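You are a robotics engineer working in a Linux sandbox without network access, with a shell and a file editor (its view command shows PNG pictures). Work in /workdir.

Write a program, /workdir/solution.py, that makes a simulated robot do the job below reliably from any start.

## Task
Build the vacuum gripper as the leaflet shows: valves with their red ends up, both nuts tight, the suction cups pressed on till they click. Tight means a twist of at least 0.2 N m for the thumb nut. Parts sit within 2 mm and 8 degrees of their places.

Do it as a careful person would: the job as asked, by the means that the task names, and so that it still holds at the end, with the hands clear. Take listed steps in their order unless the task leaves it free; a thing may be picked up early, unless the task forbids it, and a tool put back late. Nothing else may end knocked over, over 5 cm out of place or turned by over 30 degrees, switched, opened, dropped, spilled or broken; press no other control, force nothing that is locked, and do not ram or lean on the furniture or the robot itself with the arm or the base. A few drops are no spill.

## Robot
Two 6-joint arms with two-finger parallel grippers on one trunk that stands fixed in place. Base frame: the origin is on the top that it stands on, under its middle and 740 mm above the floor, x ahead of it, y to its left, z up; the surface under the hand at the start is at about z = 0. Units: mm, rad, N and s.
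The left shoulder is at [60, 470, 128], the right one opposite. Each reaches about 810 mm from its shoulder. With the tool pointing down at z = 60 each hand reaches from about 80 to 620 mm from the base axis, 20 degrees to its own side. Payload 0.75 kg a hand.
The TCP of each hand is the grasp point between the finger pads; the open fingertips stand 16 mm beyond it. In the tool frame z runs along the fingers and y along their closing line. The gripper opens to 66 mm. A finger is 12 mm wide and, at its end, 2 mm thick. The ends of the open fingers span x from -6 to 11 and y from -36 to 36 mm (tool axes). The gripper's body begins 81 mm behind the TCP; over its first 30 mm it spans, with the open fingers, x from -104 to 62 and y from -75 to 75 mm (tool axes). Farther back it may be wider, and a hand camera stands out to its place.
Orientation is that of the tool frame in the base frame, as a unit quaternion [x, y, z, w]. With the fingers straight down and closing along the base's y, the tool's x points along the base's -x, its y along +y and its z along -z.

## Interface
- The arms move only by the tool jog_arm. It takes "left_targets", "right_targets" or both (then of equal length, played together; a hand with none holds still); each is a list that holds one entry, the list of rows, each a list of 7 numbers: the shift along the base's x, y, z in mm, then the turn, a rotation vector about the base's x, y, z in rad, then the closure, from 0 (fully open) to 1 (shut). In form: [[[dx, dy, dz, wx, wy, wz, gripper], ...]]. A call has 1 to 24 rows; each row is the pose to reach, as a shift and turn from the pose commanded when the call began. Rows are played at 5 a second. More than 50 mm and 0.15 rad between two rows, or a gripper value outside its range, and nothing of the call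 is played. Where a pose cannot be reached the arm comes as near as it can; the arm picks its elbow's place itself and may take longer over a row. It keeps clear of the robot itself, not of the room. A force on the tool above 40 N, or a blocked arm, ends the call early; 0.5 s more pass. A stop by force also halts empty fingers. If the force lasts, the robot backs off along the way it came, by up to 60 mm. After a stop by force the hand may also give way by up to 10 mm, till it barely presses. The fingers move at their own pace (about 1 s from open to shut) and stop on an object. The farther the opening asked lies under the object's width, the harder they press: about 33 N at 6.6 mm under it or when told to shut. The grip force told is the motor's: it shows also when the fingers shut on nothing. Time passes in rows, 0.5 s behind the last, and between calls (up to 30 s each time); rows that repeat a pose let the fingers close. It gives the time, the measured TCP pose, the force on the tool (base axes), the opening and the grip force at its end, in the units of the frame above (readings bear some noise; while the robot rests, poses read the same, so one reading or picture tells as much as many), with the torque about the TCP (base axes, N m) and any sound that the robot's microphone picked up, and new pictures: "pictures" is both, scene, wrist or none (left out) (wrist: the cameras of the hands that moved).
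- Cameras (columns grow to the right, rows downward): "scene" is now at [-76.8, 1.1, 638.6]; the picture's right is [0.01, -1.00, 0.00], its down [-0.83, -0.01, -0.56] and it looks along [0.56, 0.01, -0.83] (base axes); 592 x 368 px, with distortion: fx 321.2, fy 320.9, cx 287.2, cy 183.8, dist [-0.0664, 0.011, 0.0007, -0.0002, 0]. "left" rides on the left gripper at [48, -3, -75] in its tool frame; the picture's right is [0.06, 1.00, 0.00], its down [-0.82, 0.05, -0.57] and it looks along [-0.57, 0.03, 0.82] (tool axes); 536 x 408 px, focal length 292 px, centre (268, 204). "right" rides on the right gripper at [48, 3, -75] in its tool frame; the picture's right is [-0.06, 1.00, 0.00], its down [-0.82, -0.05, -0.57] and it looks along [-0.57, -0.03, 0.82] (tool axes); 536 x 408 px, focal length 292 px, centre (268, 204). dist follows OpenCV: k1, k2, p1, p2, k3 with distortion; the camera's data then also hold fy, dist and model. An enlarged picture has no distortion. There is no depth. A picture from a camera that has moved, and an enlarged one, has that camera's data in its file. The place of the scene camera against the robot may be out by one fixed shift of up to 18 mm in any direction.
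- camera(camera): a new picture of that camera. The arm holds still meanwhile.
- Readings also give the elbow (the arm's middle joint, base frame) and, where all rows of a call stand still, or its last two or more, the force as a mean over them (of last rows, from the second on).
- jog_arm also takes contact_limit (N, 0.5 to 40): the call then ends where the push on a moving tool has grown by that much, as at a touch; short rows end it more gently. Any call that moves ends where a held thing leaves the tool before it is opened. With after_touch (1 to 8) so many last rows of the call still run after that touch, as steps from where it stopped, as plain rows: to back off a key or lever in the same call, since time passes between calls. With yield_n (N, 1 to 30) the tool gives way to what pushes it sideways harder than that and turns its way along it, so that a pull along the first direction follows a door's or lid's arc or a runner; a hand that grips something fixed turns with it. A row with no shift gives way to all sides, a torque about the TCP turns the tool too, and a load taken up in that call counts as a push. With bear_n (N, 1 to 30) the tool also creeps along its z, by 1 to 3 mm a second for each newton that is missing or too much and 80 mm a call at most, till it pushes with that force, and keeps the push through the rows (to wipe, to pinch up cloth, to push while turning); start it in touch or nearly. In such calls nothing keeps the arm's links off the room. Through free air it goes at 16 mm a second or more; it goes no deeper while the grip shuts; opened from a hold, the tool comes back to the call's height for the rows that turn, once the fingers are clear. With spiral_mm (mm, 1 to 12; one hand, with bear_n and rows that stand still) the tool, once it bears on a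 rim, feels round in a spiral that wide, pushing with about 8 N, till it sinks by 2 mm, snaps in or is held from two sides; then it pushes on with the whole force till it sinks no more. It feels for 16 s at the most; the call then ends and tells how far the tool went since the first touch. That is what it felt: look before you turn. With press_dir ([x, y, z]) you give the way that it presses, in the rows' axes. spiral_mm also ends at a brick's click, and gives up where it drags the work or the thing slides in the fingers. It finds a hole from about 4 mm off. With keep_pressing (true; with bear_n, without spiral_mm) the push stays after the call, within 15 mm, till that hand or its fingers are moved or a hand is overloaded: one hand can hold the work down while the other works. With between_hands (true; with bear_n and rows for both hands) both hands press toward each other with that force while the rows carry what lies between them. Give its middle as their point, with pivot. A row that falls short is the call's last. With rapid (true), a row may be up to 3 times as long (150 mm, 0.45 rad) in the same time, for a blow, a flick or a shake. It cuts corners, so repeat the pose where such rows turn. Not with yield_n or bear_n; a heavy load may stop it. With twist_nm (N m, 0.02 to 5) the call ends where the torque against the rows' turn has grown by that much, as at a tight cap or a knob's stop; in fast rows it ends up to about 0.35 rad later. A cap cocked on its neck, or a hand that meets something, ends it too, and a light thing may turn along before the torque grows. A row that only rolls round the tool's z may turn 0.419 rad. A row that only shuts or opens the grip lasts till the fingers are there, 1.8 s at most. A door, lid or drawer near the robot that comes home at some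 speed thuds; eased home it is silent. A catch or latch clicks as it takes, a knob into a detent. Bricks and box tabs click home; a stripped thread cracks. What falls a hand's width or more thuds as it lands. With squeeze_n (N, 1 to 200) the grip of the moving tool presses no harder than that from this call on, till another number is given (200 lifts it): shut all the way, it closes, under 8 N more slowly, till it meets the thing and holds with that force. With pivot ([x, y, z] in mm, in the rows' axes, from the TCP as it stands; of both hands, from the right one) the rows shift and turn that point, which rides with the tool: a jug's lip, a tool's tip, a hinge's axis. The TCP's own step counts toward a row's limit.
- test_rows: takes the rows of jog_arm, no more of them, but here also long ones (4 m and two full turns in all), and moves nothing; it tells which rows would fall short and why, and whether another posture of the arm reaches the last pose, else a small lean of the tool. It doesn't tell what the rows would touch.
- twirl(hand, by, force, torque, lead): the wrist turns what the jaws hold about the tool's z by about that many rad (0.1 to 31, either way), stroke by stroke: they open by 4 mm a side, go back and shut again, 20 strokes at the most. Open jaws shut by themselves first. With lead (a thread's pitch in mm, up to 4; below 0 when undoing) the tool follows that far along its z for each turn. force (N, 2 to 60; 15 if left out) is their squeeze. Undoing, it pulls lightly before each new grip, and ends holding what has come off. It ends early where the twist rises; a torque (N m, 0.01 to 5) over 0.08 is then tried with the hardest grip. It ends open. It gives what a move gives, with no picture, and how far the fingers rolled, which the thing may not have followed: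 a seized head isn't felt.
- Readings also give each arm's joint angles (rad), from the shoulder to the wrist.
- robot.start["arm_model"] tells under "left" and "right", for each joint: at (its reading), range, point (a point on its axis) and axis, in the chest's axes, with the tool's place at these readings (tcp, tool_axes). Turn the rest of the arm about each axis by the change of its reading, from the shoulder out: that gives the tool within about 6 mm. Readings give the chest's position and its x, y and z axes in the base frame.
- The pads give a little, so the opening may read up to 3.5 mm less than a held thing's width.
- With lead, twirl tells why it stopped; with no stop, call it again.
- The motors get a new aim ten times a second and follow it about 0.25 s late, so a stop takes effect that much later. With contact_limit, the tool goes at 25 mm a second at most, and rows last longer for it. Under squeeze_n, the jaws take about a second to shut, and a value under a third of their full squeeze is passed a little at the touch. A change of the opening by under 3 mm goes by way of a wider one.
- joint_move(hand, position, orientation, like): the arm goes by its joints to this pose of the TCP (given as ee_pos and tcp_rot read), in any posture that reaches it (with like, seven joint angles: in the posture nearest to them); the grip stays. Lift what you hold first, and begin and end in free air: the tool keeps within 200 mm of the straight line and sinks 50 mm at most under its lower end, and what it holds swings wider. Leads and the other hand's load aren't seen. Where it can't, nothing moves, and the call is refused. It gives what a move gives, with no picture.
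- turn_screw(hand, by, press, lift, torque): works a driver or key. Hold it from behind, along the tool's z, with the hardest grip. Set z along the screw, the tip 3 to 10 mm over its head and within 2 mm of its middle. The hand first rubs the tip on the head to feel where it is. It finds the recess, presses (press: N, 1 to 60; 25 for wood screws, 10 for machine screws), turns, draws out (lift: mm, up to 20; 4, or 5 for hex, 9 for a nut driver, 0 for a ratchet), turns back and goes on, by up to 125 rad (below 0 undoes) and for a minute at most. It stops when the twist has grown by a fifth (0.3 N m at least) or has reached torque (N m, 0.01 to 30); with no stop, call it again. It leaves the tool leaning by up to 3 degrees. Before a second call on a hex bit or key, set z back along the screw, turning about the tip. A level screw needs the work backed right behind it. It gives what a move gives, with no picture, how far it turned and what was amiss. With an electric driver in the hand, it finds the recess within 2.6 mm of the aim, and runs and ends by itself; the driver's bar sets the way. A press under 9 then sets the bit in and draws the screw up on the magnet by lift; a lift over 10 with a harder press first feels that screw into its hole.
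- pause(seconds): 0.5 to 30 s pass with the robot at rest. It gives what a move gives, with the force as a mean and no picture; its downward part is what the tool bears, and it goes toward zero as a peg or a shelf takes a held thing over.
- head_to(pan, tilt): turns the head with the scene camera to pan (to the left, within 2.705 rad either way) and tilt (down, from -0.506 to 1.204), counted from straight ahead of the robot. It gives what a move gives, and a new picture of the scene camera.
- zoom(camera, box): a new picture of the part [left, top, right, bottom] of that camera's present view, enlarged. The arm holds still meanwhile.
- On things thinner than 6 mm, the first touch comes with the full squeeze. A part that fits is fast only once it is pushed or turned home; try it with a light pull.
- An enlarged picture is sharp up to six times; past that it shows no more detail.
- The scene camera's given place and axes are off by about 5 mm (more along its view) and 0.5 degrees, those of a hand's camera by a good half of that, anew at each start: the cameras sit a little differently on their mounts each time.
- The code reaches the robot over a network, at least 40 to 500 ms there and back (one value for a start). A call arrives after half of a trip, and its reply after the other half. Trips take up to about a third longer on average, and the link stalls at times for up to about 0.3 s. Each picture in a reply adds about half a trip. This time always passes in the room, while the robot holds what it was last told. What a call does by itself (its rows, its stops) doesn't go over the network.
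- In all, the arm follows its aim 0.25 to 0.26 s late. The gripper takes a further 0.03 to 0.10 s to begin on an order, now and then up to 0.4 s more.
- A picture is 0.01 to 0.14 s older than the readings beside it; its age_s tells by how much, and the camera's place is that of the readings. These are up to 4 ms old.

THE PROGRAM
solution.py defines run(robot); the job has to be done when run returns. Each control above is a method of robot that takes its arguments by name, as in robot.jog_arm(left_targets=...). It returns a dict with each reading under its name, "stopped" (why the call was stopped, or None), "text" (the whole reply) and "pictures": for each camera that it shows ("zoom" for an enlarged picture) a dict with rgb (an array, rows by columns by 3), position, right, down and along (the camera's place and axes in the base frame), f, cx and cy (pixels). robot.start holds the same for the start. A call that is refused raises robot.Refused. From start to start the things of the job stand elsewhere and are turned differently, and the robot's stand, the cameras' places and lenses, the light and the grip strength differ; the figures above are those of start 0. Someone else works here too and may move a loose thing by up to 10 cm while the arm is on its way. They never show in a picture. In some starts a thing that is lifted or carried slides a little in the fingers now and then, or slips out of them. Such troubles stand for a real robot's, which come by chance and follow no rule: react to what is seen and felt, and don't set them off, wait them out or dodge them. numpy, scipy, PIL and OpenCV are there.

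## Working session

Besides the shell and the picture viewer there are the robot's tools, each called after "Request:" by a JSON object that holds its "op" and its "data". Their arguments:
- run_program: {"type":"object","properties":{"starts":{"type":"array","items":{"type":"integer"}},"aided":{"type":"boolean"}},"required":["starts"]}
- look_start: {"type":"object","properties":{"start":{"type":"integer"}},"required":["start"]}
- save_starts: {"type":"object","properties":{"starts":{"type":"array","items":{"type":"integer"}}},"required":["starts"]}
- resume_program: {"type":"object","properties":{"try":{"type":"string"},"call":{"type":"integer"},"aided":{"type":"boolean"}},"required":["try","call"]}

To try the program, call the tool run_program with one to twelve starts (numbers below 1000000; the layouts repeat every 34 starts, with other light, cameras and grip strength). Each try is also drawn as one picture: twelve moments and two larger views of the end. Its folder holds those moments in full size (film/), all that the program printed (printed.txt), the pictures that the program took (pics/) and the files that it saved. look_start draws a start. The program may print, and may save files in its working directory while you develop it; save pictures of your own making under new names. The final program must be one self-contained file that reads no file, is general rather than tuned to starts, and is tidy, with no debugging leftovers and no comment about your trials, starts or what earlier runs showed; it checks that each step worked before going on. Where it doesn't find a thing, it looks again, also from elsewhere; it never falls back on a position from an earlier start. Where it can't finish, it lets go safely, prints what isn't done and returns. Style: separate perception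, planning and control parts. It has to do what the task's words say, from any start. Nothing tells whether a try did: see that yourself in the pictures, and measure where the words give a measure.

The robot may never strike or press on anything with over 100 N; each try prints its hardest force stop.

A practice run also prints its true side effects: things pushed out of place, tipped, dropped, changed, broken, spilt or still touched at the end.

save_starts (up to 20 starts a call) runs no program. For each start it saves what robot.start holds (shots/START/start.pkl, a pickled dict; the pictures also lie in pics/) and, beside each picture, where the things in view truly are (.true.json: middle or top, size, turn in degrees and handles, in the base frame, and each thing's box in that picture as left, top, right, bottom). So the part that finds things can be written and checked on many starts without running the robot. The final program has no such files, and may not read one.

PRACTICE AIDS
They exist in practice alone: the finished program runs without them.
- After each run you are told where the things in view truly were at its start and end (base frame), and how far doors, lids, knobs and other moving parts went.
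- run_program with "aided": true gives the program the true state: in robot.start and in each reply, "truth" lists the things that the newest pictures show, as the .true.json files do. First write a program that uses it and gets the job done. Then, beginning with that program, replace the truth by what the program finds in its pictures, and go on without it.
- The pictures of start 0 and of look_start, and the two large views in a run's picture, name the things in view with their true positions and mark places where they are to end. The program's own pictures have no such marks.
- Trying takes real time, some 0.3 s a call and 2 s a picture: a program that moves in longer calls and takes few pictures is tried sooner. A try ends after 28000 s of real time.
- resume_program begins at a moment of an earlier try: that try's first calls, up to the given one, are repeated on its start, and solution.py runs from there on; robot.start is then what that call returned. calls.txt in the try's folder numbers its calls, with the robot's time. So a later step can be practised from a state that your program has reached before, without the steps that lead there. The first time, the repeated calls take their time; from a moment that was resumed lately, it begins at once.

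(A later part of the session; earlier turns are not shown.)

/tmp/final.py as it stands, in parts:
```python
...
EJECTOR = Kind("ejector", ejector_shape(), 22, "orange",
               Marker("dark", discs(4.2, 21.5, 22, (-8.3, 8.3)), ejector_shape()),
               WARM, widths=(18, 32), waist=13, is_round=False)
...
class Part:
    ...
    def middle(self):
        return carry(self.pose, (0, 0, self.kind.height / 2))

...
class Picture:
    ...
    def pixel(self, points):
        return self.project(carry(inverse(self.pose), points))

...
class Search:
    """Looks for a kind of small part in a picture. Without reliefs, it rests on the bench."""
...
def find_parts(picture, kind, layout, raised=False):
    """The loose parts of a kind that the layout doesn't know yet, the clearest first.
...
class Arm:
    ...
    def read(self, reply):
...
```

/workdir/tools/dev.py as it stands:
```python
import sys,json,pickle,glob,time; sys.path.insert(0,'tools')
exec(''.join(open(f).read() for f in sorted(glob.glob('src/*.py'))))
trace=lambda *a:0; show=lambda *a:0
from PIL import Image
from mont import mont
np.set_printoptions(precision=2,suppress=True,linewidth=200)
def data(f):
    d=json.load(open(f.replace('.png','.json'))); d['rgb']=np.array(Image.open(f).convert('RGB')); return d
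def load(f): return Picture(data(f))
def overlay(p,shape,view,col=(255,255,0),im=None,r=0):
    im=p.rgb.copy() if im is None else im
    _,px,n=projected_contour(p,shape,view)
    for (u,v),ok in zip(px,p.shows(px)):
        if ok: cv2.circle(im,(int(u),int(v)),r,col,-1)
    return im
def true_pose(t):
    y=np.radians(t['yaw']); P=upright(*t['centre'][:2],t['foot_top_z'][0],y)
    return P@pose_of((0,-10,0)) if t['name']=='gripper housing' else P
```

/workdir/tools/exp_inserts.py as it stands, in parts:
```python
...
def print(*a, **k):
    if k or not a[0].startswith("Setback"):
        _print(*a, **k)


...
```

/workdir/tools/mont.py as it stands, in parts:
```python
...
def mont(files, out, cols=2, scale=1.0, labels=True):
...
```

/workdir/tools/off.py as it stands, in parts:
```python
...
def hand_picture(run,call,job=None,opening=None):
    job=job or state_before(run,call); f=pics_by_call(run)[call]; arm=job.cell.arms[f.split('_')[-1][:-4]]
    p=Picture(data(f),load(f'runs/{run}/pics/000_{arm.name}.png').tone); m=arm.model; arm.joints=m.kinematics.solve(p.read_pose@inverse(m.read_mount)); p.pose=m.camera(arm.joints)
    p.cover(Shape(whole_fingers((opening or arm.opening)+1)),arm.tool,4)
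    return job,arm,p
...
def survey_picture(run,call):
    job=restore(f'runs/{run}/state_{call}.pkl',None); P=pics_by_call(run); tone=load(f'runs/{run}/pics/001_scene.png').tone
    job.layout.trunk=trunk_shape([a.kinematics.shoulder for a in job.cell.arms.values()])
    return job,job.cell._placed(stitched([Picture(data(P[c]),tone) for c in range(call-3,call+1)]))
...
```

```bash
cd /workdir; cat src/b2_parts.py src/c1_vision.py
```

```text
# A part's frame has its origin in the middle of its underside. The housing's x points from the
# filter's pocket to the ejector's, and its y to the air fitting.
LENGTH, WIDTH = 240.0, 120.0
RIM_LEVEL, FLOOR_LEVEL, POCKET_LEVEL, STUD_LEVEL = 30.0, 16.0, 6.0, 47.0
GASKET_THICKNESS, PLATE_THICKNESS, STAND_HEIGHT = 3.0, 6.0, 14.0
CORNER_PORTS = [(x, y) for x in (-68, 68) for y in (-32, 32)]
MIDDLE_PORTS = [(0, -32), (0, 32)]
PORTS = CORNER_PORTS + MIDDLE_PORTS
STUDS = [(-105, 0), (105, 0)]
FILTER_POCKET, EJECTOR_POCKET = (-38, 0), (38, 0)
AIR_FITTING = block(38, 70, 16, 20, 6, 24)


def housing_shape():
    loops = [rectangle(0, 0, z, LENGTH, WIDTH) for z in (0, RIM_LEVEL)]
    loops += [rectangle(0, 0, z, 182.2, 104.2) for z in (FLOOR_LEVEL, RIM_LEVEL)]
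    loops += [ring(*port, FLOOR_LEVEL, 8.0) for port in PORTS]
    loops += [ring(*FILTER_POCKET, FLOOR_LEVEL, 13.05),
              rectangle(*EJECTOR_POCKET, FLOOR_LEVEL, 19.3, 33.2)]
    bulk = [block(0, 0, LENGTH, WIDTH, 0, FLOOR_LEVEL), AIR_FITTING]
    bulk += [block(x, 0, 28.9, WIDTH, 0, RIM_LEVEL) for x in (-105.55, 105.55)]
    bulk += [block(0, y, LENGTH, 7.9, 0, RIM_LEVEL) for y in (-56.05, 56.05)]
    bulk += [turned([(4, RIM_LEVEL), (4, STUD_LEVEL)], *stud, 12) for stud in STUDS]
    return Shape(loops=loops, bulk=bulk, spacing=3.0)


def gasket_shape():
    top = GASKET_THICKNESS
    loops = [rectangle(0, 0, top, LENGTH, WIDTH)] + [ring(*port, top, 9.0) for port in PORTS]
    loops += [ring(*stud, top, 4.75) for stud in STUDS]
    loops += [rectangle(x, 0, top, 46, 36) for x in (-33, 33)]
    bulk = [block(0, y, LENGTH, 42, 0, top) for y in (-39, 39)]
    bulk += [block(x, 0, width, 36, 0, top) for x, width in ((-88, 64), (0, 20), (88, 64))]
    return Shape(loops=loops, bulk=bulk, spacing=3.0)


def plate_shape():
    top = PLATE_THICKNESS
    solids = [np.r_[block(0, 0, 20.5, 16.5, top, top + 18),
                    block(0, 0, 22, 16.5, top + 0.7, top + 17.3),
                    block(0, 0, 20.5, 18, top + 0.7, top + 17.3)]]
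    for ports, base, radius in ((CORNER_PORTS, 9.5, 5.1), (MIDDLE_PORTS, 8.0, 3.5)):
        hexagon = turned([(base, top), (base, top + 3)], count=6)[:, [1, 0, 2]]
        nipple = [(radius, top + 3), (radius, top + 10.4), (radius - 1.8, top + 12.2)]
        for x, y in ports:
            solids += [hexagon + (x, y, 0), turned(nipple, x, y, 12)]
    loops = [rectangle(0, 0, top, LENGTH, WIDTH)] + [ring(*stud, top, 4.8) for stud in STUDS]
    return Shape(solids, loops, [block(0, 0, LENGTH, WIDTH, 0, top)], spacing=3.0)


def stand_shape():
    """The board with two rails on which the gasket and the plate are laid out."""
    bulk = [block(0, 0, 200, 100, 0, 3)]
    bulk += [block(x, 0, 10, 100, 3, STAND_HEIGHT) for x in (-88, 88)]
    return Shape(loops=[corners[4:] for corners in bulk], bulk=bulk, spacing=3.0)


def cup_shape(lip, bellows, collar, height, folds, hollow):
    solids = [turned([(collar, height - 10), (lip, height - 1), (lip - 1, height)])]
    solids += [turned([(bellows - 3, z - 2.5), (bellows, z - 0.5), (bellows, z + 0.5),
                       (bellows - 3, z + 2.5)]) for z in folds]
    return Shape(solids, bulk=[turned([(collar, 0), (collar, folds[0] - 2.5)], count=16)],
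                 holes=[ring(0, 0, height - hollow, 2.45)])


def ejector_shape():
    body = np.r_[rectangle(0, 0, 0, 15.4, 29.4), block(0, 0, 18, 32, 1.3, 22)]
    return Shape([body], holes=[ring(0, y, 22, 4.2) for y in (-8.3, 8.3)])


def valve_shape():
    body = turned([(6, 0), (7.5, 1.4), (7.5, 21.6), (7.1, 22)])
    return Shape([body], holes=[ring(0, 0, 22, 2.55)])


def discs(radius, low, high, ys=(0,)):
    return Shape([turned([(radius, low), (radius, high)], 0, y, 16) for y in ys])


@dataclass
class Marker:
    """An end of a part that has a colour of its own, and the body that hides it from behind."""
    colour: str
    shape: Shape
    body: Shape

    def is_behind(self, eye):
        marker, body = (abs(eye[2] - shape.corners[:, 2].mean())
                        for shape in (self.shape, self.body))
        return body < marker


@dataclass(eq=False)
class Kind:
    """A kind of part, how it looks and how it is held."""
    name: str
    shape: Shape
    height: float
    colour: str = None
    marker: Marker = None
    tint: tuple = None          # weights of red, green and blue that set it off from the bench
    grain: float = 0.4          # how far its edges stray from the model, in pixels
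    widths: tuple = ()          # between the fingers, closing along its x and along its y
    grip_depth: float = 10.0    # how far the fingertips reach below its top
    squeeze: float = 200.0      # N
    lying: float = np.pi / 2    # how far it leans when it lies on its side
    waist: float = None         # the height at which it is taken when it lies
    collar: float = None        # the width of its foot, if that is narrower
    is_round: bool = True
    is_reversible: bool = False     # the same either way up
    has_thin_rim: bool = False  # held by it, it can tip toward a finger

    @property
    def rests(self):
        """How far it can lean when it is left to itself."""
        return (0, self.lying, np.pi)[:3 - self.is_reversible]


WARM, COLD, DARK = (0.5, 0, -0.5), (-0.5, 0, 0.5), (-0.33, -0.33, -0.33)
HOUSING = Kind("housing", housing_shape(), RIM_LEVEL, is_round=False)
STAND = Kind("stand", stand_shape(), STAND_HEIGHT, "wood", is_round=False)
GASKET = Kind("gasket", gasket_shape(), GASKET_THICKNESS, "green", widths=(20,), grip_depth=9,
              squeeze=15, is_round=False, has_thin_rim=True)
PLATE = Kind("cup plate", plate_shape(), 24, "yellow", widths=(22, 18), grip_depth=14,
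             is_round=False)
EJECTOR = Kind("ejector", ejector_shape(), 22, "orange",
               Marker("dark", discs(4.2, 21.5, 22, (-8.3, 8.3)), ejector_shape()),
               WARM, widths=(18, 32), waist=13, is_round=False)
FILTER = Kind("filter", Shape([turned([(10.9, 0), (12.4, 1.5), (12.4, 20.5), (10.9, 22)])]), 22,
              "pale", tint=(1, 0, -0.8), widths=(24.8,), waist=11, is_reversible=True)
VALVE = Kind("valve", valve_shape(), 22, "reddish, brass, olive",
             Marker("red", discs(7.5, 18.5, 22), discs(7.5, 0, 18.5)), WARM, widths=(15,), waist=13)
NUT = Kind("thumb nut", Shape([turned([(12.5, 8), (13.5, 9), (13.5, 18.5), (12, 20)]),
                               turned([(8.5, 0), (8.5, 8)], count=16)]),
           20, "black", Marker("brass", discs(8.5, 0, 8), discs(13.5, 8, 20)), DARK, grain=1.5,
           widths=(27,), grip_depth=12, waist=13)
LARGE_CUP = Kind("large cup", cup_shape(20.9, 15.9, 10, 36, (15.5, 23.5), 7.5), 36, "blue",
                 tint=COLD, widths=(41.8,), grip_depth=6.5, lying=1.3, waist=35, collar=20,
                 has_thin_rim=True)
SMALL_CUP = Kind("small cup", cup_shape(15.8, 12, 8, 32, (15, 21.6), 6), 32, "yellow",
                 tint=WARM, widths=(31.6,), grip_depth=6.5, lying=1.33, waist=31, collar=16,
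                 has_thin_rim=True)
CUPS, INSERTS = (LARGE_CUP, SMALL_CUP), (EJECTOR, FILTER, VALVE)
SMALL_KINDS = (*CUPS, EJECTOR, NUT, FILTER, VALVE)      # the easiest to tell apart first


@dataclass(eq=False)
class Seat:
    """A part's place in the housing's frame. It first meets the assembly `entry` above that."""
    kind: Kind
    pose: np.ndarray
    entry: float


PLATE_LEVEL = RIM_LEVEL + GASKET_THICKNESS
PLATE_TOP = PLATE_LEVEL + PLATE_THICKNESS

# The seats in the order of the leaflet's steps.
SEATS = [Seat(kind, upright(x, y, z), entry) for kind, places, z, entry in (
    (EJECTOR, [EJECTOR_POCKET], POCKET_LEVEL, FLOOR_LEVEL - POCKET_LEVEL),
    (FILTER, [FILTER_POCKET], POCKET_LEVEL, FLOOR_LEVEL - POCKET_LEVEL),
    (VALVE, PORTS, POCKET_LEVEL, FLOOR_LEVEL - POCKET_LEVEL),
    (GASKET, [(0, 0)], RIM_LEVEL, STUD_LEVEL - RIM_LEVEL),
    (PLATE, [(0, 0)], PLATE_LEVEL, STUD_LEVEL - PLATE_LEVEL),
    (NUT, STUDS, PLATE_TOP, STUD_LEVEL - PLATE_TOP),
    (LARGE_CUP, CORNER_PORTS, PLATE_TOP + 3, 9.0),
    (SMALL_CUP, MIDDLE_PORTS, PLATE_TOP + 3, 9.0)) for x, y in places]


# ======================================================================================
# Perception
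# ======================================================================================

BENCH_TONE = np.array([-0.18, 0.12])

# Tests on the logarithms of red over green, blue over green, and brightness over the bench's.
COLOURS = {
    "red": lambda r, b, v: (r > 0.45) & (b > -0.5),
    "reddish": lambda r, b, v: (r > 0.3) & (b > -0.5),
    "olive": lambda r, b, v: (r > -0.15) & (r < 0.16) & (b < -0.15) & (b > -1.1) & (v < -0.2),
    "orange": lambda r, b, v: (r > 0.36) & (r < 0.8) & (b < 0.2 - r),
    "yellow": lambda r, b, v: (r < 0.4) & (b < -0.65),
    "brass": lambda r, b, v: (r < 0.38) & (b < -0.5) & (b > -0.98),
    "green": lambda r, b, v: (r < -0.35) & (b < -0.12),
    "blue": lambda r, b, v: (r < -0.3) & (b > 0.33),
    "wood": lambda r, b, v: (r > 0.12) & (r < 0.4) & (b < -0.2) & (b > -0.65),
    "pale": lambda r, b, v: (r - b > -0.1) & (r - b < 0.25) & (v > -0.6),
    "white": lambda r, b, v: (r - b > -0.17) & (r - b < 0.25) & (v > 0.03),
    "black": lambda r, b, v: (v < -0.8) & (r - b > -0.26) & (r - b < 0.3) & (abs(r) < 0.3),
    "dark": lambda r, b, v: (v < -0.55) & (r - b < 1.0),
    "bench": lambda r, b, v: (abs(r + 0.19) < 0.11) & (abs(b - 0.13) < 0.1) & (v > -0.6),
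}


def tones_of(rgb):
    """Logarithms of red over green, of blue over green and of the green itself."""
    red, green, blue = cv2.split(np.log(rgb + 4))
    return red - green, blue - green, green


class Picture:
    """An undistorted picture with its camera's pose as the robot reads it.
    `tone` is the bench's colour in this camera; without it, the picture has to show mostly bench.
    """

    def __init__(self, data, tone=None):
        self.rgb = np.asarray(data["rgb"], np.uint8)
        self.f = float(data["f"])
        self.centre = np.array([data["cx"], data["cy"]], float)
        self.size = np.array(self.rgb.shape[1::-1])
        axes = np.array([data["right"], data["down"], data["along"]], float).T
        self.read_pose = pose_of(data["position"], Rotation.from_matrix(axes).as_matrix())
        self.pose = self.read_pose
        self.covered = np.zeros(self.rgb.shape[:2], np.uint8)
        self.smooth = cv2.GaussianBlur(self.rgb.astype(np.float32), (0, 0), 0.9)
        self.tone = self._commonest_tone() if tone is None else tone
        self.shades = self._shades()

    def _commonest_tone(self):
        r, b, green = tones_of(self.smooth[::3, ::3])
        tones = np.dstack([r, b])[(green > np.log(75)) & (b > r) & (r > -0.35) & (b < 0.3)]
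        counts, rs, bs = np.histogram2d(*tones.T, np.arange(-0.4, 0.4, 0.02))
        row, column = cv2.minMaxLoc(cv2.GaussianBlur(counts, (0, 0), 1.0))[3][::-1]
        near = abs(tones - (rs[row] + 0.01, bs[column] + 0.01)).max(axis=1) < 0.05
        return np.median(tones[near], axis=0)

    def _shades(self):
        """What the colour tests take, with the camera's cast and exposure taken out."""
        r, b, green = tones_of(self.smooth)
        bench = (np.hypot(r - self.tone[0], b - self.tone[1]) < 0.05) & (green > np.log(75))
        level = np.median(green[bench]) if bench.mean() > 0.08 else np.log(145)
        r, b = (tone + float(cast) for tone, cast in zip((r, b), BENCH_TONE - self.tone))
        return r, b, np.maximum(np.maximum(r, b), 0) + green - float(level + BENCH_TONE[1])

    def colour(self, names):
        """Where the picture has one of the colours, which are set apart by commas."""
        return np.any([COLOURS[name](*self.shades) for name in names.split(", ")],
                      axis=0).astype(np.uint8)

    def view_of(self, pose):
        return inverse(self.pose) @ pose

    def cover(self, shape, pose, margin=2):
        """Leaves out of all later searches what the shape hides."""
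        self.covered = self.covered | self.mask_of(shape, self.view_of(pose), margin)

    def project(self, local):
        return self.centre + self.f * local[..., :2] / np.maximum(local[..., 2:], 1.0)

    def pixel(self, points):
        return self.project(carry(inverse(self.pose), points))

    def on_level(self, pixels, z):
        """Where the rays through the pixels meet the height z."""
        flat = (np.asarray(pixels, float) - self.centre) / self.f
        rays = np.concatenate([flat, np.ones_like(flat[..., :1])], axis=-1) @ self.pose[:3, :3].T
        return self.pose[:3, 3] + rays * (z - self.pose[2, 3]) / np.minimum(rays[..., 2:], -0.05)

    def mask_of(self, shape, view, margin=0):
        """The pixels that a shape with the pose `view` in the camera's frame takes up."""
        mask = np.zeros_like(self.covered)
        for solid in shape.solids:
            corners = ahead_of(carry(view, solid.corners), 10.0)
            if not len(corners):
                continue
            hull = cv2.convexHull(self.project(corners).astype(np.int32))
            cv2.fillConvexPoly(mask, hull, 1)
            if margin:
                cv2.polylines(mask, [hull], True, 1, 2 * int(margin))
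        return mask

    def shows(self, pixels, border=3):
        inside = ((pixels > border) & (pixels < self.size - border)).all(axis=-1)
        index = pixels.astype(int).clip(0, self.size - 1)
        return inside & (self.covered[index[..., 1], index[..., 0]] == 0)

    def sample(self, image, pixels):
        at = (pixels - 0.5).astype(np.float32)
        return cv2.remap(image, at[..., 0], at[..., 1], cv2.INTER_LINEAR,
                         borderMode=cv2.BORDER_REPLICATE)

    def contrast(self, tint):
        """The picture as one weighted sum of its colours, or whole if no tint is given."""
        return self.smooth if tint is None else self.smooth @ np.float32(tint)


@dataclass
class Fit:
    """A shape's pose in a camera's frame, and how well the picture bears it out."""
    view: np.ndarray
    matched: int
    visible: int
    information: np.ndarray

    @property
    def share(self):
        return self.matched / max(self.visible, 1)

    @property
    def merit(self):
        return self.matched * self.share


def projected_contour(picture, shape, view):
    points, tangents = shape.contour(view)
    pixels = picture.project(carry(view, points))
    direction = unit(picture.project(carry(view, points + 0.1 * tangents)) - pixels)
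    return points, pixels, np.c_[direction[:, 1], -direction[:, 0]]


def nearest_edges(picture, image, pixels, normals, reach):
    """Offset along each normal to the clearest edge within reach, and its strength.
    In a one-channel image only edges that fall along the normal count."""
    steps = np.arange(-reach - 1, reach + 1.01, 0.5)
    line = pixels[:, None] + steps[:, None] * normals[:, None]
    aside = 1.5 * np.c_[-normals[:, 1], normals[:, 0]][:, None]
    profile = sum(picture.sample(image, line + k * aside) for k in (-1, 0, 1)) / 3
    slope = profile[:, :-2] - profile[:, 2:]
    if slope.ndim == 3:
        slope = 100 * np.linalg.norm(slope, axis=2) / (np.median(profile.mean(2), 1)[:, None] + 20)
    steps = steps[1:-1]
    peak = (slope[:, 1:-1] >= slope[:, :-2]) & (slope[:, 1:-1] >= slope[:, 2:])
    favour = np.exp(-0.8 * (steps[1:-1] / reach) ** 2)
    best = np.where(peak, slope[:, 1:-1] * favour, -1).argmax(axis=1)
    rows = np.arange(len(best))
    before, at, after = (slope[rows, best + k] for k in range(3))
    fine = np.clip(0.5 * (before - after) / np.minimum(before - 2 * at + after, -1e-6), -1, 1)
    return steps[best + 1] + 0.5 * fine, np.where(peak[rows, best], at, 0)


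def fit_shape(picture, shape, view, spread, reach, tint=None, grain=0.4, frame=None):
    """Moves a shape from the pose `view` until its contour lies on the picture's edges, which
    may be `reach` pixels away. `spread` says how far it may shift along, and turn about, the
    axes of `frame` or else its own."""
    image, prior = picture.contrast(tint), view
    own = np.eye(4) if frame is None else inverse(picture.view_of(frame)) @ view
    stiffness = motion_map(own) / np.array(spread)[:, None]
    stiffness = stiffness.T @ stiffness
    fit = Fit(view, 0, 0, stiffness)
    for span in np.geomspace(reach, 2.0, 8):
        points, pixels, normals = projected_contour(picture, shape, view)
        shown = picture.shows(pixels)
        if shown.sum() < 8:
            return Fit(view, 0, int(shown.sum()), stiffness)
        points, pixels, normals = points[shown], pixels[shown], normals[shown]
        offsets, strength = nearest_edges(picture, image, pixels, normals, span)
        usable = (strength > 2.0) & picture.shows(pixels + offsets[:, None] * normals)
        local = carry(view, points)
        pull = np.c_[normals, -(normals * local[:, :2]).sum(1) / local[:, 2]] / local[:, 2:]
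        pull = picture.f * pull @ view[:3, :3]
        jacobian = np.c_[pull, np.cross(points, pull)]
        away = difference(inverse(prior) @ view, np.eye(4))
        scale = max(span / 4, grain)
        step = np.zeros(6)
        for width in (3 * scale, 2 * scale, scale, scale):
            weight = usable / (1 + ((offsets - jacobian @ step) / width) ** 2) / (3 * scale) ** 2
            information = jacobian.T @ (jacobian * weight[:, None]) + stiffness
            step = np.linalg.solve(information, jacobian.T @ (weight * offsets) - stiffness @ away)
        view = view @ pose_of(step[:3], step[3:])
        matched = usable & (abs(offsets - jacobian @ step) < 2 * grain)
        fit = Fit(view, int(matched.sum()), len(points), information)
    return fit
```

```bash
cd /workdir; cat src/b3_layout.py src/f_job.py
```

```text
@dataclass(eq=False)
class Part:
    """A part, where it was last seen and how surely."""
    kind: Kind
    pose: np.ndarray
    score: float = 1.0
    seen_closely: bool = False

    @property
    def middle(self):
        return carry(self.pose, (0, 0, self.kind.height / 2))

    @property
    def foot(self):
        """The height of its lowest point."""
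        return carry(self.pose, self.kind.shape.corners)[:, 2].min()

    @property
    def rest(self):
        lean = lean_of(self.pose)
        return "upright" if lean < 0.7 else "lying" if lean < 2.3 else "upside down"

    @property
    def is_level(self):
        return abs(self.pose[2, 2]) > 0.99

    @property
    def is_astray(self):
        """Whether it does anything but stand on the bench, or a large one on its stand."""
        highest = 5 if self.kind in SMALL_KINDS else STAND_HEIGHT + 8
        return lean_of(self.pose) > 0.15 or self.pose[2, 3] > highest

    def is_near(self, other):
        return self.kind is other.kind and length((self.middle - other.middle)[:2]) < 12


COLLISION = 100.0   # the cost of touching something


class Obstacles:
    """The bodies that a hand has to keep off, or may graze by `leeway`."""
    ENOUGH = 20.0

    def __init__(self, shapes, parts, leeway=0.0):
        self.leeway = leeway
        placed = [(solid, np.eye(4)) for shape in shapes for solid in shape.solids]
        placed += [(solid, part.pose) for part in parts for solid in part.kind.shape.solids]
        self.planes = [solid.planes @ inverse(pose) for solid, pose in placed]
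        corners = [carry(pose, solid.corners) for solid, pose in placed]
        self.low = np.reshape([body.min(axis=0) for body in corners], (-1, 3)) - self.ENOUGH
        self.high = np.reshape([body.max(axis=0) for body in corners], (-1, 3)) + self.ENOUGH

    def gaps(self, points):
        """How far the points stay from the bench and from each body that is near."""
        points = np.ascontiguousarray(points.T)
        gaps = [points[2].min() + 0.5]
        overlaps = (self.low < points.max(axis=1)) & (self.high > points.min(axis=1))
        for index in np.flatnonzero(overlaps.all(axis=1)):
            inside = (points > self.low[index, :, None]) & (points < self.high[index, :, None])
            near, planes = points[:, inside.all(axis=0)], self.planes[index]
            if near.size:
                gaps.append((planes[:, :3] @ near + planes[:, 3:]).max(axis=0).min())
        return np.minimum(gaps, self.ENOUGH)

    def crowding(self, points):
        gaps = self.gaps(points)
        return float(0.03 * (self.ENOUGH - gaps).sum() + 0.6 * np.maximum(6 - gaps, 0).sum()
                     + COLLISION * (gaps[0] < 0.3 or gaps.min() < 0.3 - self.leeway))

    def distances(self, points):
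        """Signed distance of each point from the bodies; a little short beside their edges."""
        each = [(points @ planes[:, :3].T + planes[:, 3]).max(axis=1) for planes in self.planes]
        return np.min(each + [np.full(len(points), np.inf)], axis=0)


class Relief:
    """The height of what stands on each square millimetre of the bench. Of bodies that overlap,
    the last counts."""
    CORNER, SIZE = np.array([-200, -800]), np.array([1100, 1600])

    def __init__(self, bodies):
        self.heights = np.zeros(self.SIZE[::-1], np.float32)
        for corners in bodies:
            outline = cv2.convexHull(np.round(corners[:, :2] - self.CORNER).astype(np.int32))
            cv2.fillConvexPoly(self.heights, outline, float(corners[:, 2].max()))

    def supports(self, points):
        """How far each set of points would have to rise to rest on top."""
        index = np.round(points[..., :2] - self.CORNER).astype(int).clip(0, self.SIZE - 1)
        return (self.heights[index[..., 1], index[..., 0]] - points[..., 2]).max(axis=-1)


class Layout:
    """What is known to be where."""

    def __init__(self, trunk):
        self.trunk = trunk
        self.furniture, self.stands, self.loose = [], [], []
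        self.assembly = None    # the housing's pose
        self.filled = []        # the seats that hold their parts
        self.failed_grips = []  # the tool's poses at which a part couldn't be taken
        self.leeway = 0.0       # granted to the hands where a part is hemmed in

    @property
    def built(self):
        if self.assembly is None:
            return []
        return [Part(HOUSING, self.assembly)] + [Part(seat.kind, self.assembly @ seat.pose)
                                                 for seat in self.filled]

    @property
    def large_parts(self):
        return [part for part in self.loose + self.built if part.kind not in SMALL_KINDS]

    @property
    def top(self):
        """The uppermost of housing, gasket and plate in the assembly, as a seat."""
        layers = [seat for seat in self.filled if seat.kind not in SMALL_KINDS]
        return layers[-1] if layers else Seat(HOUSING, np.eye(4), 0.0)

    @property
    def exposed(self):
        """The small parts that show on top of the assembly."""
        seats = itertools.takewhile(lambda seat: seat.kind in SMALL_KINDS, reversed(self.filled))
        return [Part(seat.kind, self.assembly @ seat.pose) for seat in seats]

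    @property
    def due(self):
        """The kind of part that the leaflet asks for next."""
        return next((seat.kind for seat in self.open_seats()), None)

    def open_seats(self, kind=None):
        return [seat for seat in SEATS if seat not in self.filled and kind in (None, seat.kind)]

    def bears(self, part):
        """Whether a part rests on the assembly."""
        return (abs(carry(inverse(self.assembly), part.middle)[:2]) < (LENGTH / 2, WIDTH / 2)).all()

    def obstacles(self, but=None):
        stands = self.stands if but is None or but.kind in SMALL_KINDS else []
        return Obstacles([self.trunk] + self.furniture + stands,
                         [part for part in self.loose + self.built
                          if but is None or not part.is_near(but)], self.leeway)

    def bodies(self, but=()):
        """The corners of the convex bodies that a small part can rest on or hide behind."""
        return [solid.corners for stand in self.stands for solid in stand.solids] + [
            carry(part.pose, solid.corners) for part in self.large_parts + self.exposed
            for solid in part.kind.shape.solids if part.kind not in but]

    def reliefs(self):
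        """What a small part can rest on. It may lie under the rims of cups, or on top of them."""
        pockets = [carry(self.assembly @ seat.pose, seat.kind.shape.corners * (1.2, 1.2, 0))
                   for seat in self.open_seats() if seat.kind in INSERTS]
        has_cups = any(seat.kind in CUPS for seat in self.filled)
        return [Relief(sorted(self.bodies(but), key=lambda corners: corners[:, 2].max()) + pockets)
                for but in (CUPS, ())[:1 + has_cups]]


class Assembler:
    """Carries out the leaflet's steps, and picks up the thread again after a setback."""
    MOST_SETBACKS = 12      # for one seat
    MOST_ACTIONS = 60       # for one seat
    MOST_TRIES = 5          # to seat a part in one hold
    MOST_LEEWAY = 6.0
    FULL_TWIST = 0.3        # N m on a nut, beyond the wrist's friction
    LEAST_TWIST = 0.22
    NUT_OPENING = NUT.widths[0] + 11

    def __init__(self, robot):
        self.robot = robot
        self.cell = Cell(robot)
        self.layout = self.cell.layout
        self.in_doubt = True        # whether the layout has to be surveyed anew
        self.slack_nut = None       # the seat of a nut that is on its thread, but not yet tight
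        self.last_seen = None       # where a part was when it was last at hand
        self.searched_in_vain = False

    def run(self):
        progress, actions, setbacks = 0, 0, 0
        while self.undone() and actions < self.MOST_ACTIONS and setbacks < self.MOST_SETBACKS:
            try:
                for arm in self.cell.arms.values():
                    self.check_hand(arm)
                self.act()
            except (Setback, self.robot.Refused) as trouble:
                print(f"Setback: {trouble}")
                trace("SETBACK", trouble, [(t["name"], t["centre"], t["tilt"]) for t in NOW["truth"] or [] if t["tilt"] > 10])
                self.in_doubt, setbacks = True, setbacks + 1
            actions += 1
            if len(self.layout.filled) > progress:
                progress, actions, setbacks = len(self.layout.filled), 0, 0
                self.layout.failed_grips, self.layout.leeway = [], 0.0
                self.searched_in_vain = False
            checkpoint(self)
        self.leave()
        print("Not done: " + ", ".join(self.undone()) if self.undone() else "The gripper is built.")

    def undone(self):
        return (["tightening a nut"] * (self.slack_nut is not None)
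                + [seat.kind.name for seat in self.layout.open_seats()])

    def act(self):
        """Does the next thing that is due."""
        carrier = next((arm for arm in self.cell.arms.values() if arm.load), None)
        if self.in_doubt:
            self.cell.survey()
            self.in_doubt = False
        elif carrier:
            self.deliver(carrier)
        elif self.slack_nut:
            self.screw_down(self.slack_nut)
        elif self.layout.due:
            self.fetch(self.layout.due)

    def leave(self):
        """Puts down what is still in a hand, and takes the hands away."""
        for arm in self.cell.arms.values():
            for _ in range(4):
                try:
                    self.check_hand(arm)
                    if arm.load:
                        arm.load.may_seat = False
                        self.deliver(arm)
                    else:
                        self.cell.park(arm)
                except (Setback, self.robot.Refused) as trouble:
                    print(f"Setback: {trouble}")

    def check_hand(self, arm):
        """Notices a part that has left the fingers, has shifted in them or is fast in its seat.
        Opens empty fingers."""
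        load = arm.load
        if load and arm.opening < 2.5:
            print(f"Setback: the {load.part.kind.name} has slipped out of the {arm.name} hand")
            trace("LOST", load.part.kind.name, arm.tool[:3, 3])
            arm.load, self.last_seen, self.in_doubt = None, arm.tool[:3, 3], True
        elif load and self.may_be_fast(arm) and arm.is_held_down():
            self.leave_seated(arm, load.seat)
        elif load and abs(arm.opening - load.opening) > 2.0:
            load.may_seat = False
        if arm.load is None and arm.closure == 1:
            arm.open_to(arm.opening + 12)

    def may_be_fast(self, arm):
        """Whether the hand holds a nut on its stud or a cup on its nipple."""
        seat = arm.load.seat
        miss = difference(arm.tool @ arm.load.held, self.layout.assembly @ seat.pose)
        return seat.kind in (NUT, *CUPS) and length(miss[:2]) < 8 and miss[2] < seat.entry + 4

    # ---- taking a part

    def fetch(self, kind):
        """Goes for a part of a kind. If it isn't as it was last seen, that is only noted."""
        cell, layout = self.cell, self.layout
        parts = [part for part in layout.loose if part.kind is kind]
        if not parts or len(parts) < len(layout.open_seats(kind)) and not self.searched_in_vain:
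            return self.search(kind)
        for part in parts:
            if part.is_astray and not part.seen_closely:
                return self.look_at(part)
        plan = plan_next_pickup(cell.models, layout, kind)
        if plan is None:
            return self.reconsider(parts)
        try:
            self.go_for(cell.arms[plan.arm], plan)
        except Setback:
            layout.failed_grips.append(plan.tool)
            raise

    def search(self, kind):
        """Looks for a missing part, first where one was last at hand. It could be in the way."""
        near = self.layout.assembly[:3, 3] if self.last_seen is None else self.last_seen
        self.searched_in_vain = not self.cell.search(kind, near)
        if self.searched_in_vain:
            raise Setback(f"a {kind.name} is nowhere to be seen")

    def reconsider(self, parts):
        """For parts that no hand can take: a closer look, then less room for the hand."""
        unsure = [part for part in parts if not part.seen_closely]
        if unsure:
            self.look_at(unsure[0])
        elif self.layout.leeway < self.MOST_LEEWAY:
            self.layout.leeway += self.MOST_LEEWAY / 4
            trace("LEEWAY", self.layout.leeway)
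        else:
            self.layout.failed_grips.clear()
            raise Setback(f"no hand can take the {parts[0].kind.name} where it is")

    def go_for(self, arm, plan):
        cell, kind, self.last_seen = self.cell, plan.part.kind, plan.part.middle
        trace("FETCH", kind.name, plan.arm, "tilt %.0f" % np.degrees(plan.hold.tilt), plan.hold.width, plan.gap, plan.part.rest, plan.part.middle.round(), "seat", plan.seat.pose[:2, 3])
        arm.set_opening(FULL_OPENING)
        cell.travel(arm, plan_hover(arm.model, self.layout, plan))
        part = cell.inspect(plan.part, arm.look())
        source = min(like_poses(kind, part.pose),
                     key=lambda pose: length(difference(pose, plan.source)[3:]))
        trace("   seen", difference(source, plan.source) * [1, 1, 1, 57, 57, 57], part.rest, part.score)
        if is_close(source, plan.source, 8, 0.25):
            self.take(arm, replace(plan, part=part, source=source))

    def look_at(self, part):
        self.last_seen = part.middle
        picture = self.cell.view_of(part.middle, 65 if part.kind in SMALL_KINDS else 110)
        self.cell.inspect(part, picture)

    def take(self, arm, plan):
        kind, hold, goal = plan.part.kind, plan.hold, plan.tool
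        sidestep = None
        if kind in SMALL_KINDS:
            sidestep, _ = plan_sidestep(plan.open_hand, self.layout.obstacles())
            trace("   sidestep in", sidestep, _) if sidestep is not None else 0
        arm.open_to(hold.width + 2 * plan.gap)
        reached = arm.descend(goal, sidestep, 1.0 if kind is NUT else 1.5)
        x, _, z, _, turn, _ = difference(inverse(arm.tool) @ goal, np.eye(4))
        if not reached or not arm.grip(kind.squeeze, hold.width):
            trace("   missed", reached, arm.opening, difference(arm.tool, goal)[:3], arm.force)
            raise Setback(f"the fingers don't get hold of the {kind.name}")
        trace("   gripped", arm.opening, np.array([x, z, turn * 57]))
        self.layout.loose.remove(plan.part)
        held = pose_of((x, 0, z), (0, turn, 0)) @ inverse(hold.tool)
        arm.load = Load(Part(kind, plan.source), plan.seat, goal, held, hold.width, arm.opening)
        if kind not in SMALL_KINDS:
            arm.rise(30, 8.0)
            self.cell.locate_assembly(self.cell.close_up(), self.layout.assembly[:3, 3])

    # ---- putting it in its place

    def deliver(self, arm):
        """Takes the part in a hand to its seat or, if the hold won't do for that, to the bench.
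        If the pictures there call for more than a small correction, that is only noted."""
        cell, layout, load = self.cell, self.layout, arm.load
        kind = load.part.kind
        load.tries += 1
        load.may_seat &= load.tries <= self.MOST_TRIES
        to_seat, target = plan_placing(cell.models, arm.name, layout, load, arm.joints[5])
        seat = load.seat if to_seat else None
        planned = target @ inverse(load.held)
        trace("DELIVER", kind.name, "seat" if seat else "bench", target[:3, 3].round(), "lean %.0f" % np.degrees(lean_of(target)), "tool %.0f" % (180 - np.degrees(lean_of(planned))), load.tries)
        cell.travel(arm, shifted(planned, (seat.entry + 13 if seat else 25) * UP))
        picture = arm.look()
        held = Search(picture, kind).in_hand(arm.tool, load.held)
        load.held = load.held if held is None else held
        if arm.opening < 2.5:
            return
        if seat and kind in SMALL_KINDS:
            picture.cover(kind.shape, arm.tool @ load.held, 4)
            target = shifted(target, cell.locate_assembly(picture, target[:3, 3]))
        goal = target @ inverse(load.held)
        if not is_close(goal, planned, 5, 0.07) and load.tries < 2 * self.MOST_TRIES:
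            return
        if seat is None:
            self.put_down(arm, goal, target)
        elif kind in SMALL_KINDS:
            self.fit_on(arm, goal, seat)
        else:
            self.lay_on(arm, target, seat)

    def let_go(self, arm):
        load, arm.load = arm.load, None
        self.last_seen = arm.tool[:3, 3]
        arm.open_to(max(load.width, arm.opening) + 2 * RELEASE_GAP)
        arm.rise(HOVER)

    def put_down(self, arm, goal, target):
        kind = arm.load.part.kind
        arm.settle(shifted(goal, 12 * UP), 2.0, 3.0)
        if arm.lower(goal, 0.0, 5.0) > 7 and arm.load.tries < 2 * self.MOST_TRIES:
            raise Setback(f"the {kind.name} meets something before it is down")
        self.let_go(arm)
        self.layout.loose.append(Part(kind, target))

    def fit_on(self, arm, goal, seat):
        """One try to seat a small part. After two misses, each aims a little to another side."""
        misses, arm.load.misses = arm.load.misses, arm.load.misses + 1
        goal = shifted(goal, 1.5 * (misses > 1) * about_z(2.4 * misses)[:, 0])
        arm.settle(shifted(goal, (seat.entry + 4) * UP))
        if seat.kind is NUT:
            self.start_nut(arm, goal, seat)
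        elif seat.kind in CUPS:
            self.press_on(arm, goal, seat)
        else:
            self.insert(arm, goal, seat)

    def insert(self, arm, goal, seat):
        """Lowers a cartridge or a valve into its pocket."""
        if arm.lower(goal, 0.8, 10.0, 4.0) < seat.entry / 2:
            self.leave_seated(arm, seat)

    def press_on(self, arm, goal, seat):
        """Presses a cup onto its nipple until it clicks."""
        arm.lower(goal, -5.0, 18.0)
        if arm.clicked:
            self.leave_seated(arm, seat)

    def lay_on(self, arm, target, seat):
        """Lays the gasket or the plate over the studs, by the scene camera."""
        load = arm.load
        for _ in range(2):
            arm.settle(shifted(target @ inverse(load.held), (seat.entry + 5) * UP))
            pose = find_layer(self.cell.close_up(), seat.kind, arm.tool @ load.held)
            if pose is None:
                return
            load.held = inverse(arm.tool) @ pose
        goal = target @ inverse(load.held)
        arm.settle(shifted(goal, (seat.entry + 4) * UP))
        if arm.lower(goal, 0.8, 7.0, 4.0) < seat.entry / 2:
            self.leave_seated(arm, seat)

    def leave_seated(self, arm, seat):
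        """Lets go of a part in its seat. A nut is still to be tightened."""
        if seat.kind is NUT:
            arm.load, self.slack_nut = None, seat
            self.layout.filled.append(seat)
            arm.open_to(self.NUT_OPENING)
        else:
            self.let_go(arm)
            self.confirm(arm, seat)

    def confirm(self, arm, seat):
        """Counts a seat as filled once a picture shows its part in it."""
        pose = self.layout.assembly @ seat.pose
        if seat.kind in SMALL_KINDS:
            seated = shows_seated(arm.look(), seat, self.layout) or shows_seated(
                self.cell.view_of(pose[:3, 3], 90), seat, self.layout)
        else:
            seated = shows_seated(self.cell.close_up(), seat, self.layout)
        trace("   seated", seated, truth_near(Part(seat.kind, pose)))
        if not seated:
            raise Setback(f"the {seat.kind.name} isn't in its place")
        self.layout.filled.append(seat)
        self.in_doubt = seat.kind is PLATE      # the stands are in view now

    # ---- the nuts

    def stroke_at(self, arm, seat):
        stroke = plan_stroke(arm.model, self.layout, seat)
        if stroke is None:
            raise Setback("there is no room to turn a nut")
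        return stroke

    def start_nut(self, arm, goal, seat):
        """Sets a nut on its stud and gives it its first turn under a light push, so that its
        thread catches."""
        stroke = self.stroke_at(arm, seat)
        height = arm.lower(goal, seat.entry - 5, 4.0, 2.0)
        trace("   nut set", difference(arm.tool, goal)[:3], arm.reply[arm.name + "_ft_force"], stroke.first, stroke.last)
        arm.roll(stroke.last - arm.joints[5], goal[:3, 3] + (height - 1.5) * UP)

    def reach_nut(self, seat):
        """Gives an arm whose open fingers stand upright about the nut on a stud."""
        cell, centre = self.cell, nut_grip(self.layout, seat)
        arm = min(cell.arms.values(), key=lambda arm: length(arm.tool[:3, 3] - centre))
        if length((arm.tool[:3, 3] - centre)[:2]) > 12 or arm.tool[2, 3] > centre[2] + 20:
            arm = min(cell.arms.values(), key=lambda arm: (
                plan_stroke(arm.model, self.layout, seat) is None, remoteness(arm.model, centre)))
            arm.set_opening(self.NUT_OPENING)
            cell.travel(arm, shifted(self.stroke_at(arm, seat).tool, HOVER * UP))
            cell.locate_assembly(arm.look(), centre)
        goal = self.stroke_at(arm, seat).at(arm.joints[5])
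        arm.move(shifted(goal, 3 * UP), 8.0)
        arm.settle(goal, 2.0, 3.5)
        return arm

    def screw_down(self, seat):
        """Runs a nut down in fast strokes with a light grip, then pulls it tight."""
        arm = self.reach_nut(seat)
        stroke, centre = self.stroke_at(arm, seat), nut_grip(self.layout, seat)
        friction, turned, tight = [0.05], 0.0, False
        while turned < 65 and not tight:
            arm.roll(stroke.first - arm.joints[5], centre)
            trace("   back", arm.tool[:3, 3] - centre, "lean %.1f" % (180 - np.degrees(lean_of(arm.tool))))
            if length(arm.tool[:3, 3] - centre) > 4:
                arm.settle(stroke.tool, 2.0, 3.0)
            if not arm.grip(15, NUT.widths[0]):
                break
            stopped = arm.roll(stroke.last - arm.joints[5], centre - 2 * UP, twist_nm=0.12)
            turned += arm.joints[5] - stroke.first
            twist = arm.twist
            trace("   forth", arm.tool[:3, 3] - centre, "lean %.1f" % (180 - np.degrees(lean_of(arm.tool))), "turned %.1f twist %.2f" % (turned, twist), arm.reply[arm.name + "_ft_force"], arm.opening)
            arm.open_to(self.NUT_OPENING)
            if not stopped and twist < np.median(friction) + 0.12:
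                friction.append(twist)
            else:
                tight = self.pull_tight(arm, seat, float(np.median(friction)))
                turned += 2.0
        arm.open_to(self.NUT_OPENING)
        arm.rise(HOVER)
        self.slack_nut = None
        self.layout.filled.remove(seat)
        if not tight:
            raise Setback("a nut hasn't gone down its stud")
        self.confirm(arm, seat)

    def pull_tight(self, arm, seat, friction):
        """Tells whether a nut has become tight. Where the fingers slip before it has its full
        twist, they take it anew, and in the end a smaller margin will do."""
        best = 0.0
        for _ in range(3):
            best = max(best, self.pull(arm, seat, friction))
            if not 0.1 < best < self.FULL_TWIST:
                break
        return best > self.LEAST_TWIST

    def pull(self, arm, seat, friction):
        """Turns a nut in small steps with the hardest grip. Gives the twist that it has borne."""
        stroke = self.stroke_at(arm, seat)
        start = max(stroke.first, min(arm.joints[5], stroke.last - 1.6))
        arm.settle(stroke.at(start) @ pose_of((-PAD_MIDDLE / 2, 0, 0)), 1.0)
        arm.grip(200, NUT.widths[0])
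        twists, borne = [0.0], [0.0]
        while (max(borne) < self.FULL_TWIST and np.argmax(borne) > len(borne) - 9
               and arm.joints[5] < stroke.last):
            if arm.jog([np.r_[0, 0, 0, 0.07 * arm.command[:3, 2]]]):
                break
            twists.append(arm.twist - friction)
            borne.append(min(twists[-2:]))
            trace("      pull", arm.tool[:3, 3] - nut_grip(self.layout, seat), "%.3f" % arm.joints[5], arm.twist, arm.opening, arm.reply[arm.name + "_ft_force"])
        trace("   tighten", np.array(twists), friction)
        arm.open_to(self.NUT_OPENING)
        return max(borne)


def run(robot):
    Assembler(robot).run()
```

```bash
cd /workdir; cat > /tmp/t77.py <<'E'
exec(open('/workdir/tools/off.py').read())
job,p=survey_picture('032_start77',61)
print(job.layout.assembly[:3,3])
px=p.pixel(job.layout.assembly[:3,3]).astype(int)
im=p.rgb[px[1]-130:px[1]+130,px[0]-200:px[0]+200]
m=Search(p,EJECTOR).mask[px[1]-130:px[1]+130,px[0]-200:px[0]+200]
mont([im,np.dstack([m*255]*3)],'v/a.png',2,2)
print(find_parts(p,EJECTOR,job.layout,True))
E
python /tmp/t77.py; awk '$1>55 && $1<115' runs/032_start77/calls.txt | awk '{printf "%s:%s ", $1,$NF}'
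```

```text
[193.41 -93.92   0.  ]
[]
56:jog_arm 57:jog_arm 58:zoom 59:zoom 60:zoom 61:zoom 62:jog_arm 63:camera 64:jog_arm 65:jog_arm 66:camera 67:jog_arm 68:jog_arm 69:camera 70:jog_arm 71:camera 72:jog_arm 73:jog_arm 74:camera 75:jog_arm 76:camera 77:jog_arm 78:jog_arm 79:camera 80:jog_arm 81:camera 82:jog_arm 83:camera 84:jog_arm 85:jog_arm 86:camera 87:jog_arm 88:jog_arm 89:camera 90:jog_arm 91:jog_arm 92:camera 93:jog_arm 94:jog_arm 95:camera 96:jog_arm 97:jog_arm 98:camera 99:jog_arm 100:jog_arm 101:jog_arm 102:camera 103:jog_arm 104:jog_arm 105:camera 106:jog_arm 107:jog_arm 108:camera 109:jog_arm 110:jog_arm 111:camera 112:jog_arm 113:camera 114:jog_arm 
```

View /workdir/v/a.png

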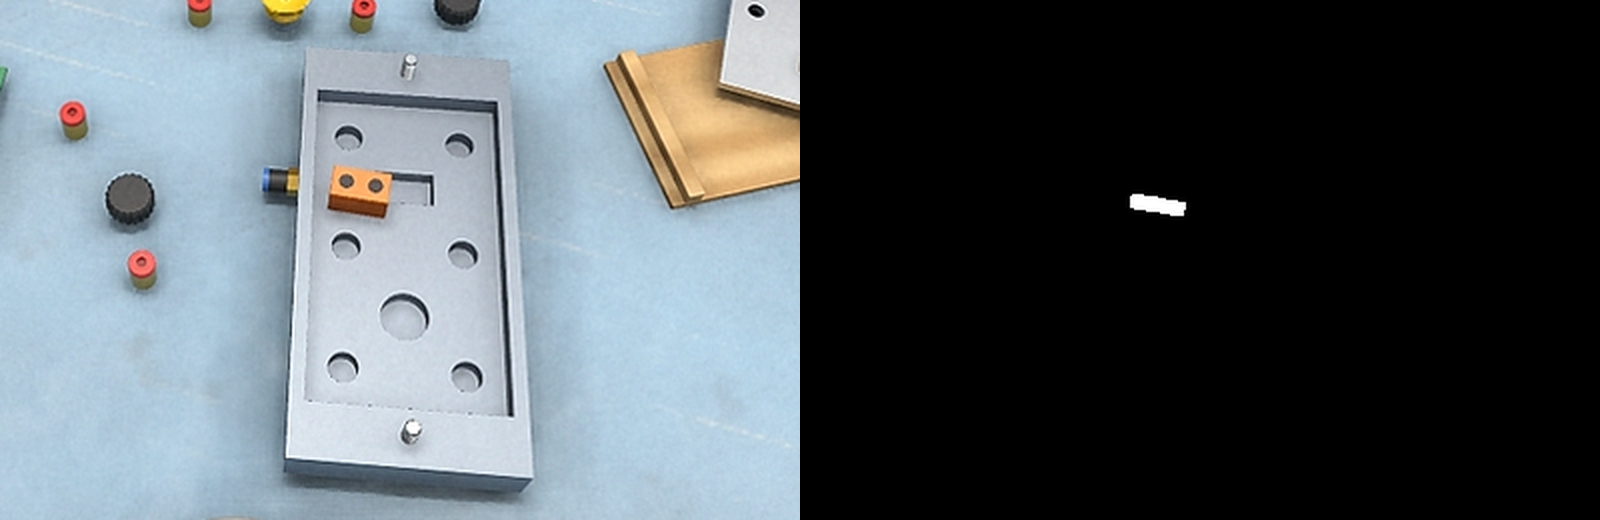

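```bash
cd /workdir; cat >> /tmp/t77.py <<'E'
r,b,v=p.shades
x0,y0=px[0]-200,px[1]-130
for (u,w) in [(181,96),(170,86),(190,88),(180,103)]:
    print(p.rgb[y0+w,x0+u],np.round([r[y0+w,x0+u],b[y0+w,x0+u],v[y0+w,x0+u]],2))
ims=[]
for c in (63,66,69,71,74):
    j,arm,q=hand_picture('032_start77',c,job)
    s=Search(q,EJECTOR); ims+= [q.rgb, np.dstack([s.mask*255]*3)]
    print(c,[(x.middle.round(),round(x.score,2)) for x in find_parts(q,EJECTOR,job.layout,True)])
    k=q.pixel(np.array([222,-69,38.])).astype(int)
    if (k>0).all() and (k<q.size).all(): print(q.rgb[k[1],k[0]], np.round([s[k[1],k[0]] for s in q.shades],2))
mont(ims,'v/a.png',4,0.7)
E
python /tmp/t77.py; grep -n "def search" -A45 src/e_control.py
```

```text
[193.41 -93.92   0.  ]
[]
[255 178 108] [ 0.31 -0.45  0.1 ]
[255 187 119] [ 0.28 -0.39  0.06]
[255 184 116] [ 0.26 -0.37  0.05]
[111  55  26] [ 0.61 -0.66 -0.71]
63 []
[254 179 119] [ 0.31 -0.38  0.1 ]
66 []
[253 184 108] [ 0.3 -0.5  0.1]
69 []
[255 195 123] [ 0.23 -0.42  0.04]
71 []
[57 64 71] [-0.14  0.11 -1.12]
74 []
[255 175  93] [ 0.35 -0.55  0.16]
402:    def search(self, kind, near):
403-        """Looks for a kind of part with the hands' cameras, outward from a point. Tells whether
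404-        it has found one."""
405-        spots = [(x, y, 0) for x in (130, 320, 480) for y in (-400, -200, 0, 200, 400)]
406-        spots += [(610, y, 0) for y in (-330, 330)]
407-        spots.sort(key=lambda spot: length(spot - near))
408-        for spot in [near * (1, 1, 0), self.layout.assembly[:3, 3]] + spots:
409-            picture = self.view_of(spot, 150.0)
410-            found = find_parts(picture, kind, self.layout, raised=True) if picture else []
411-            found = [part for part in self._credible(found) if part.score > 0.55]
412-            if found:
413-                self.layout.loose.append(found[0])
414-                return True
415-        self.mistaken = []
416-        return False
```

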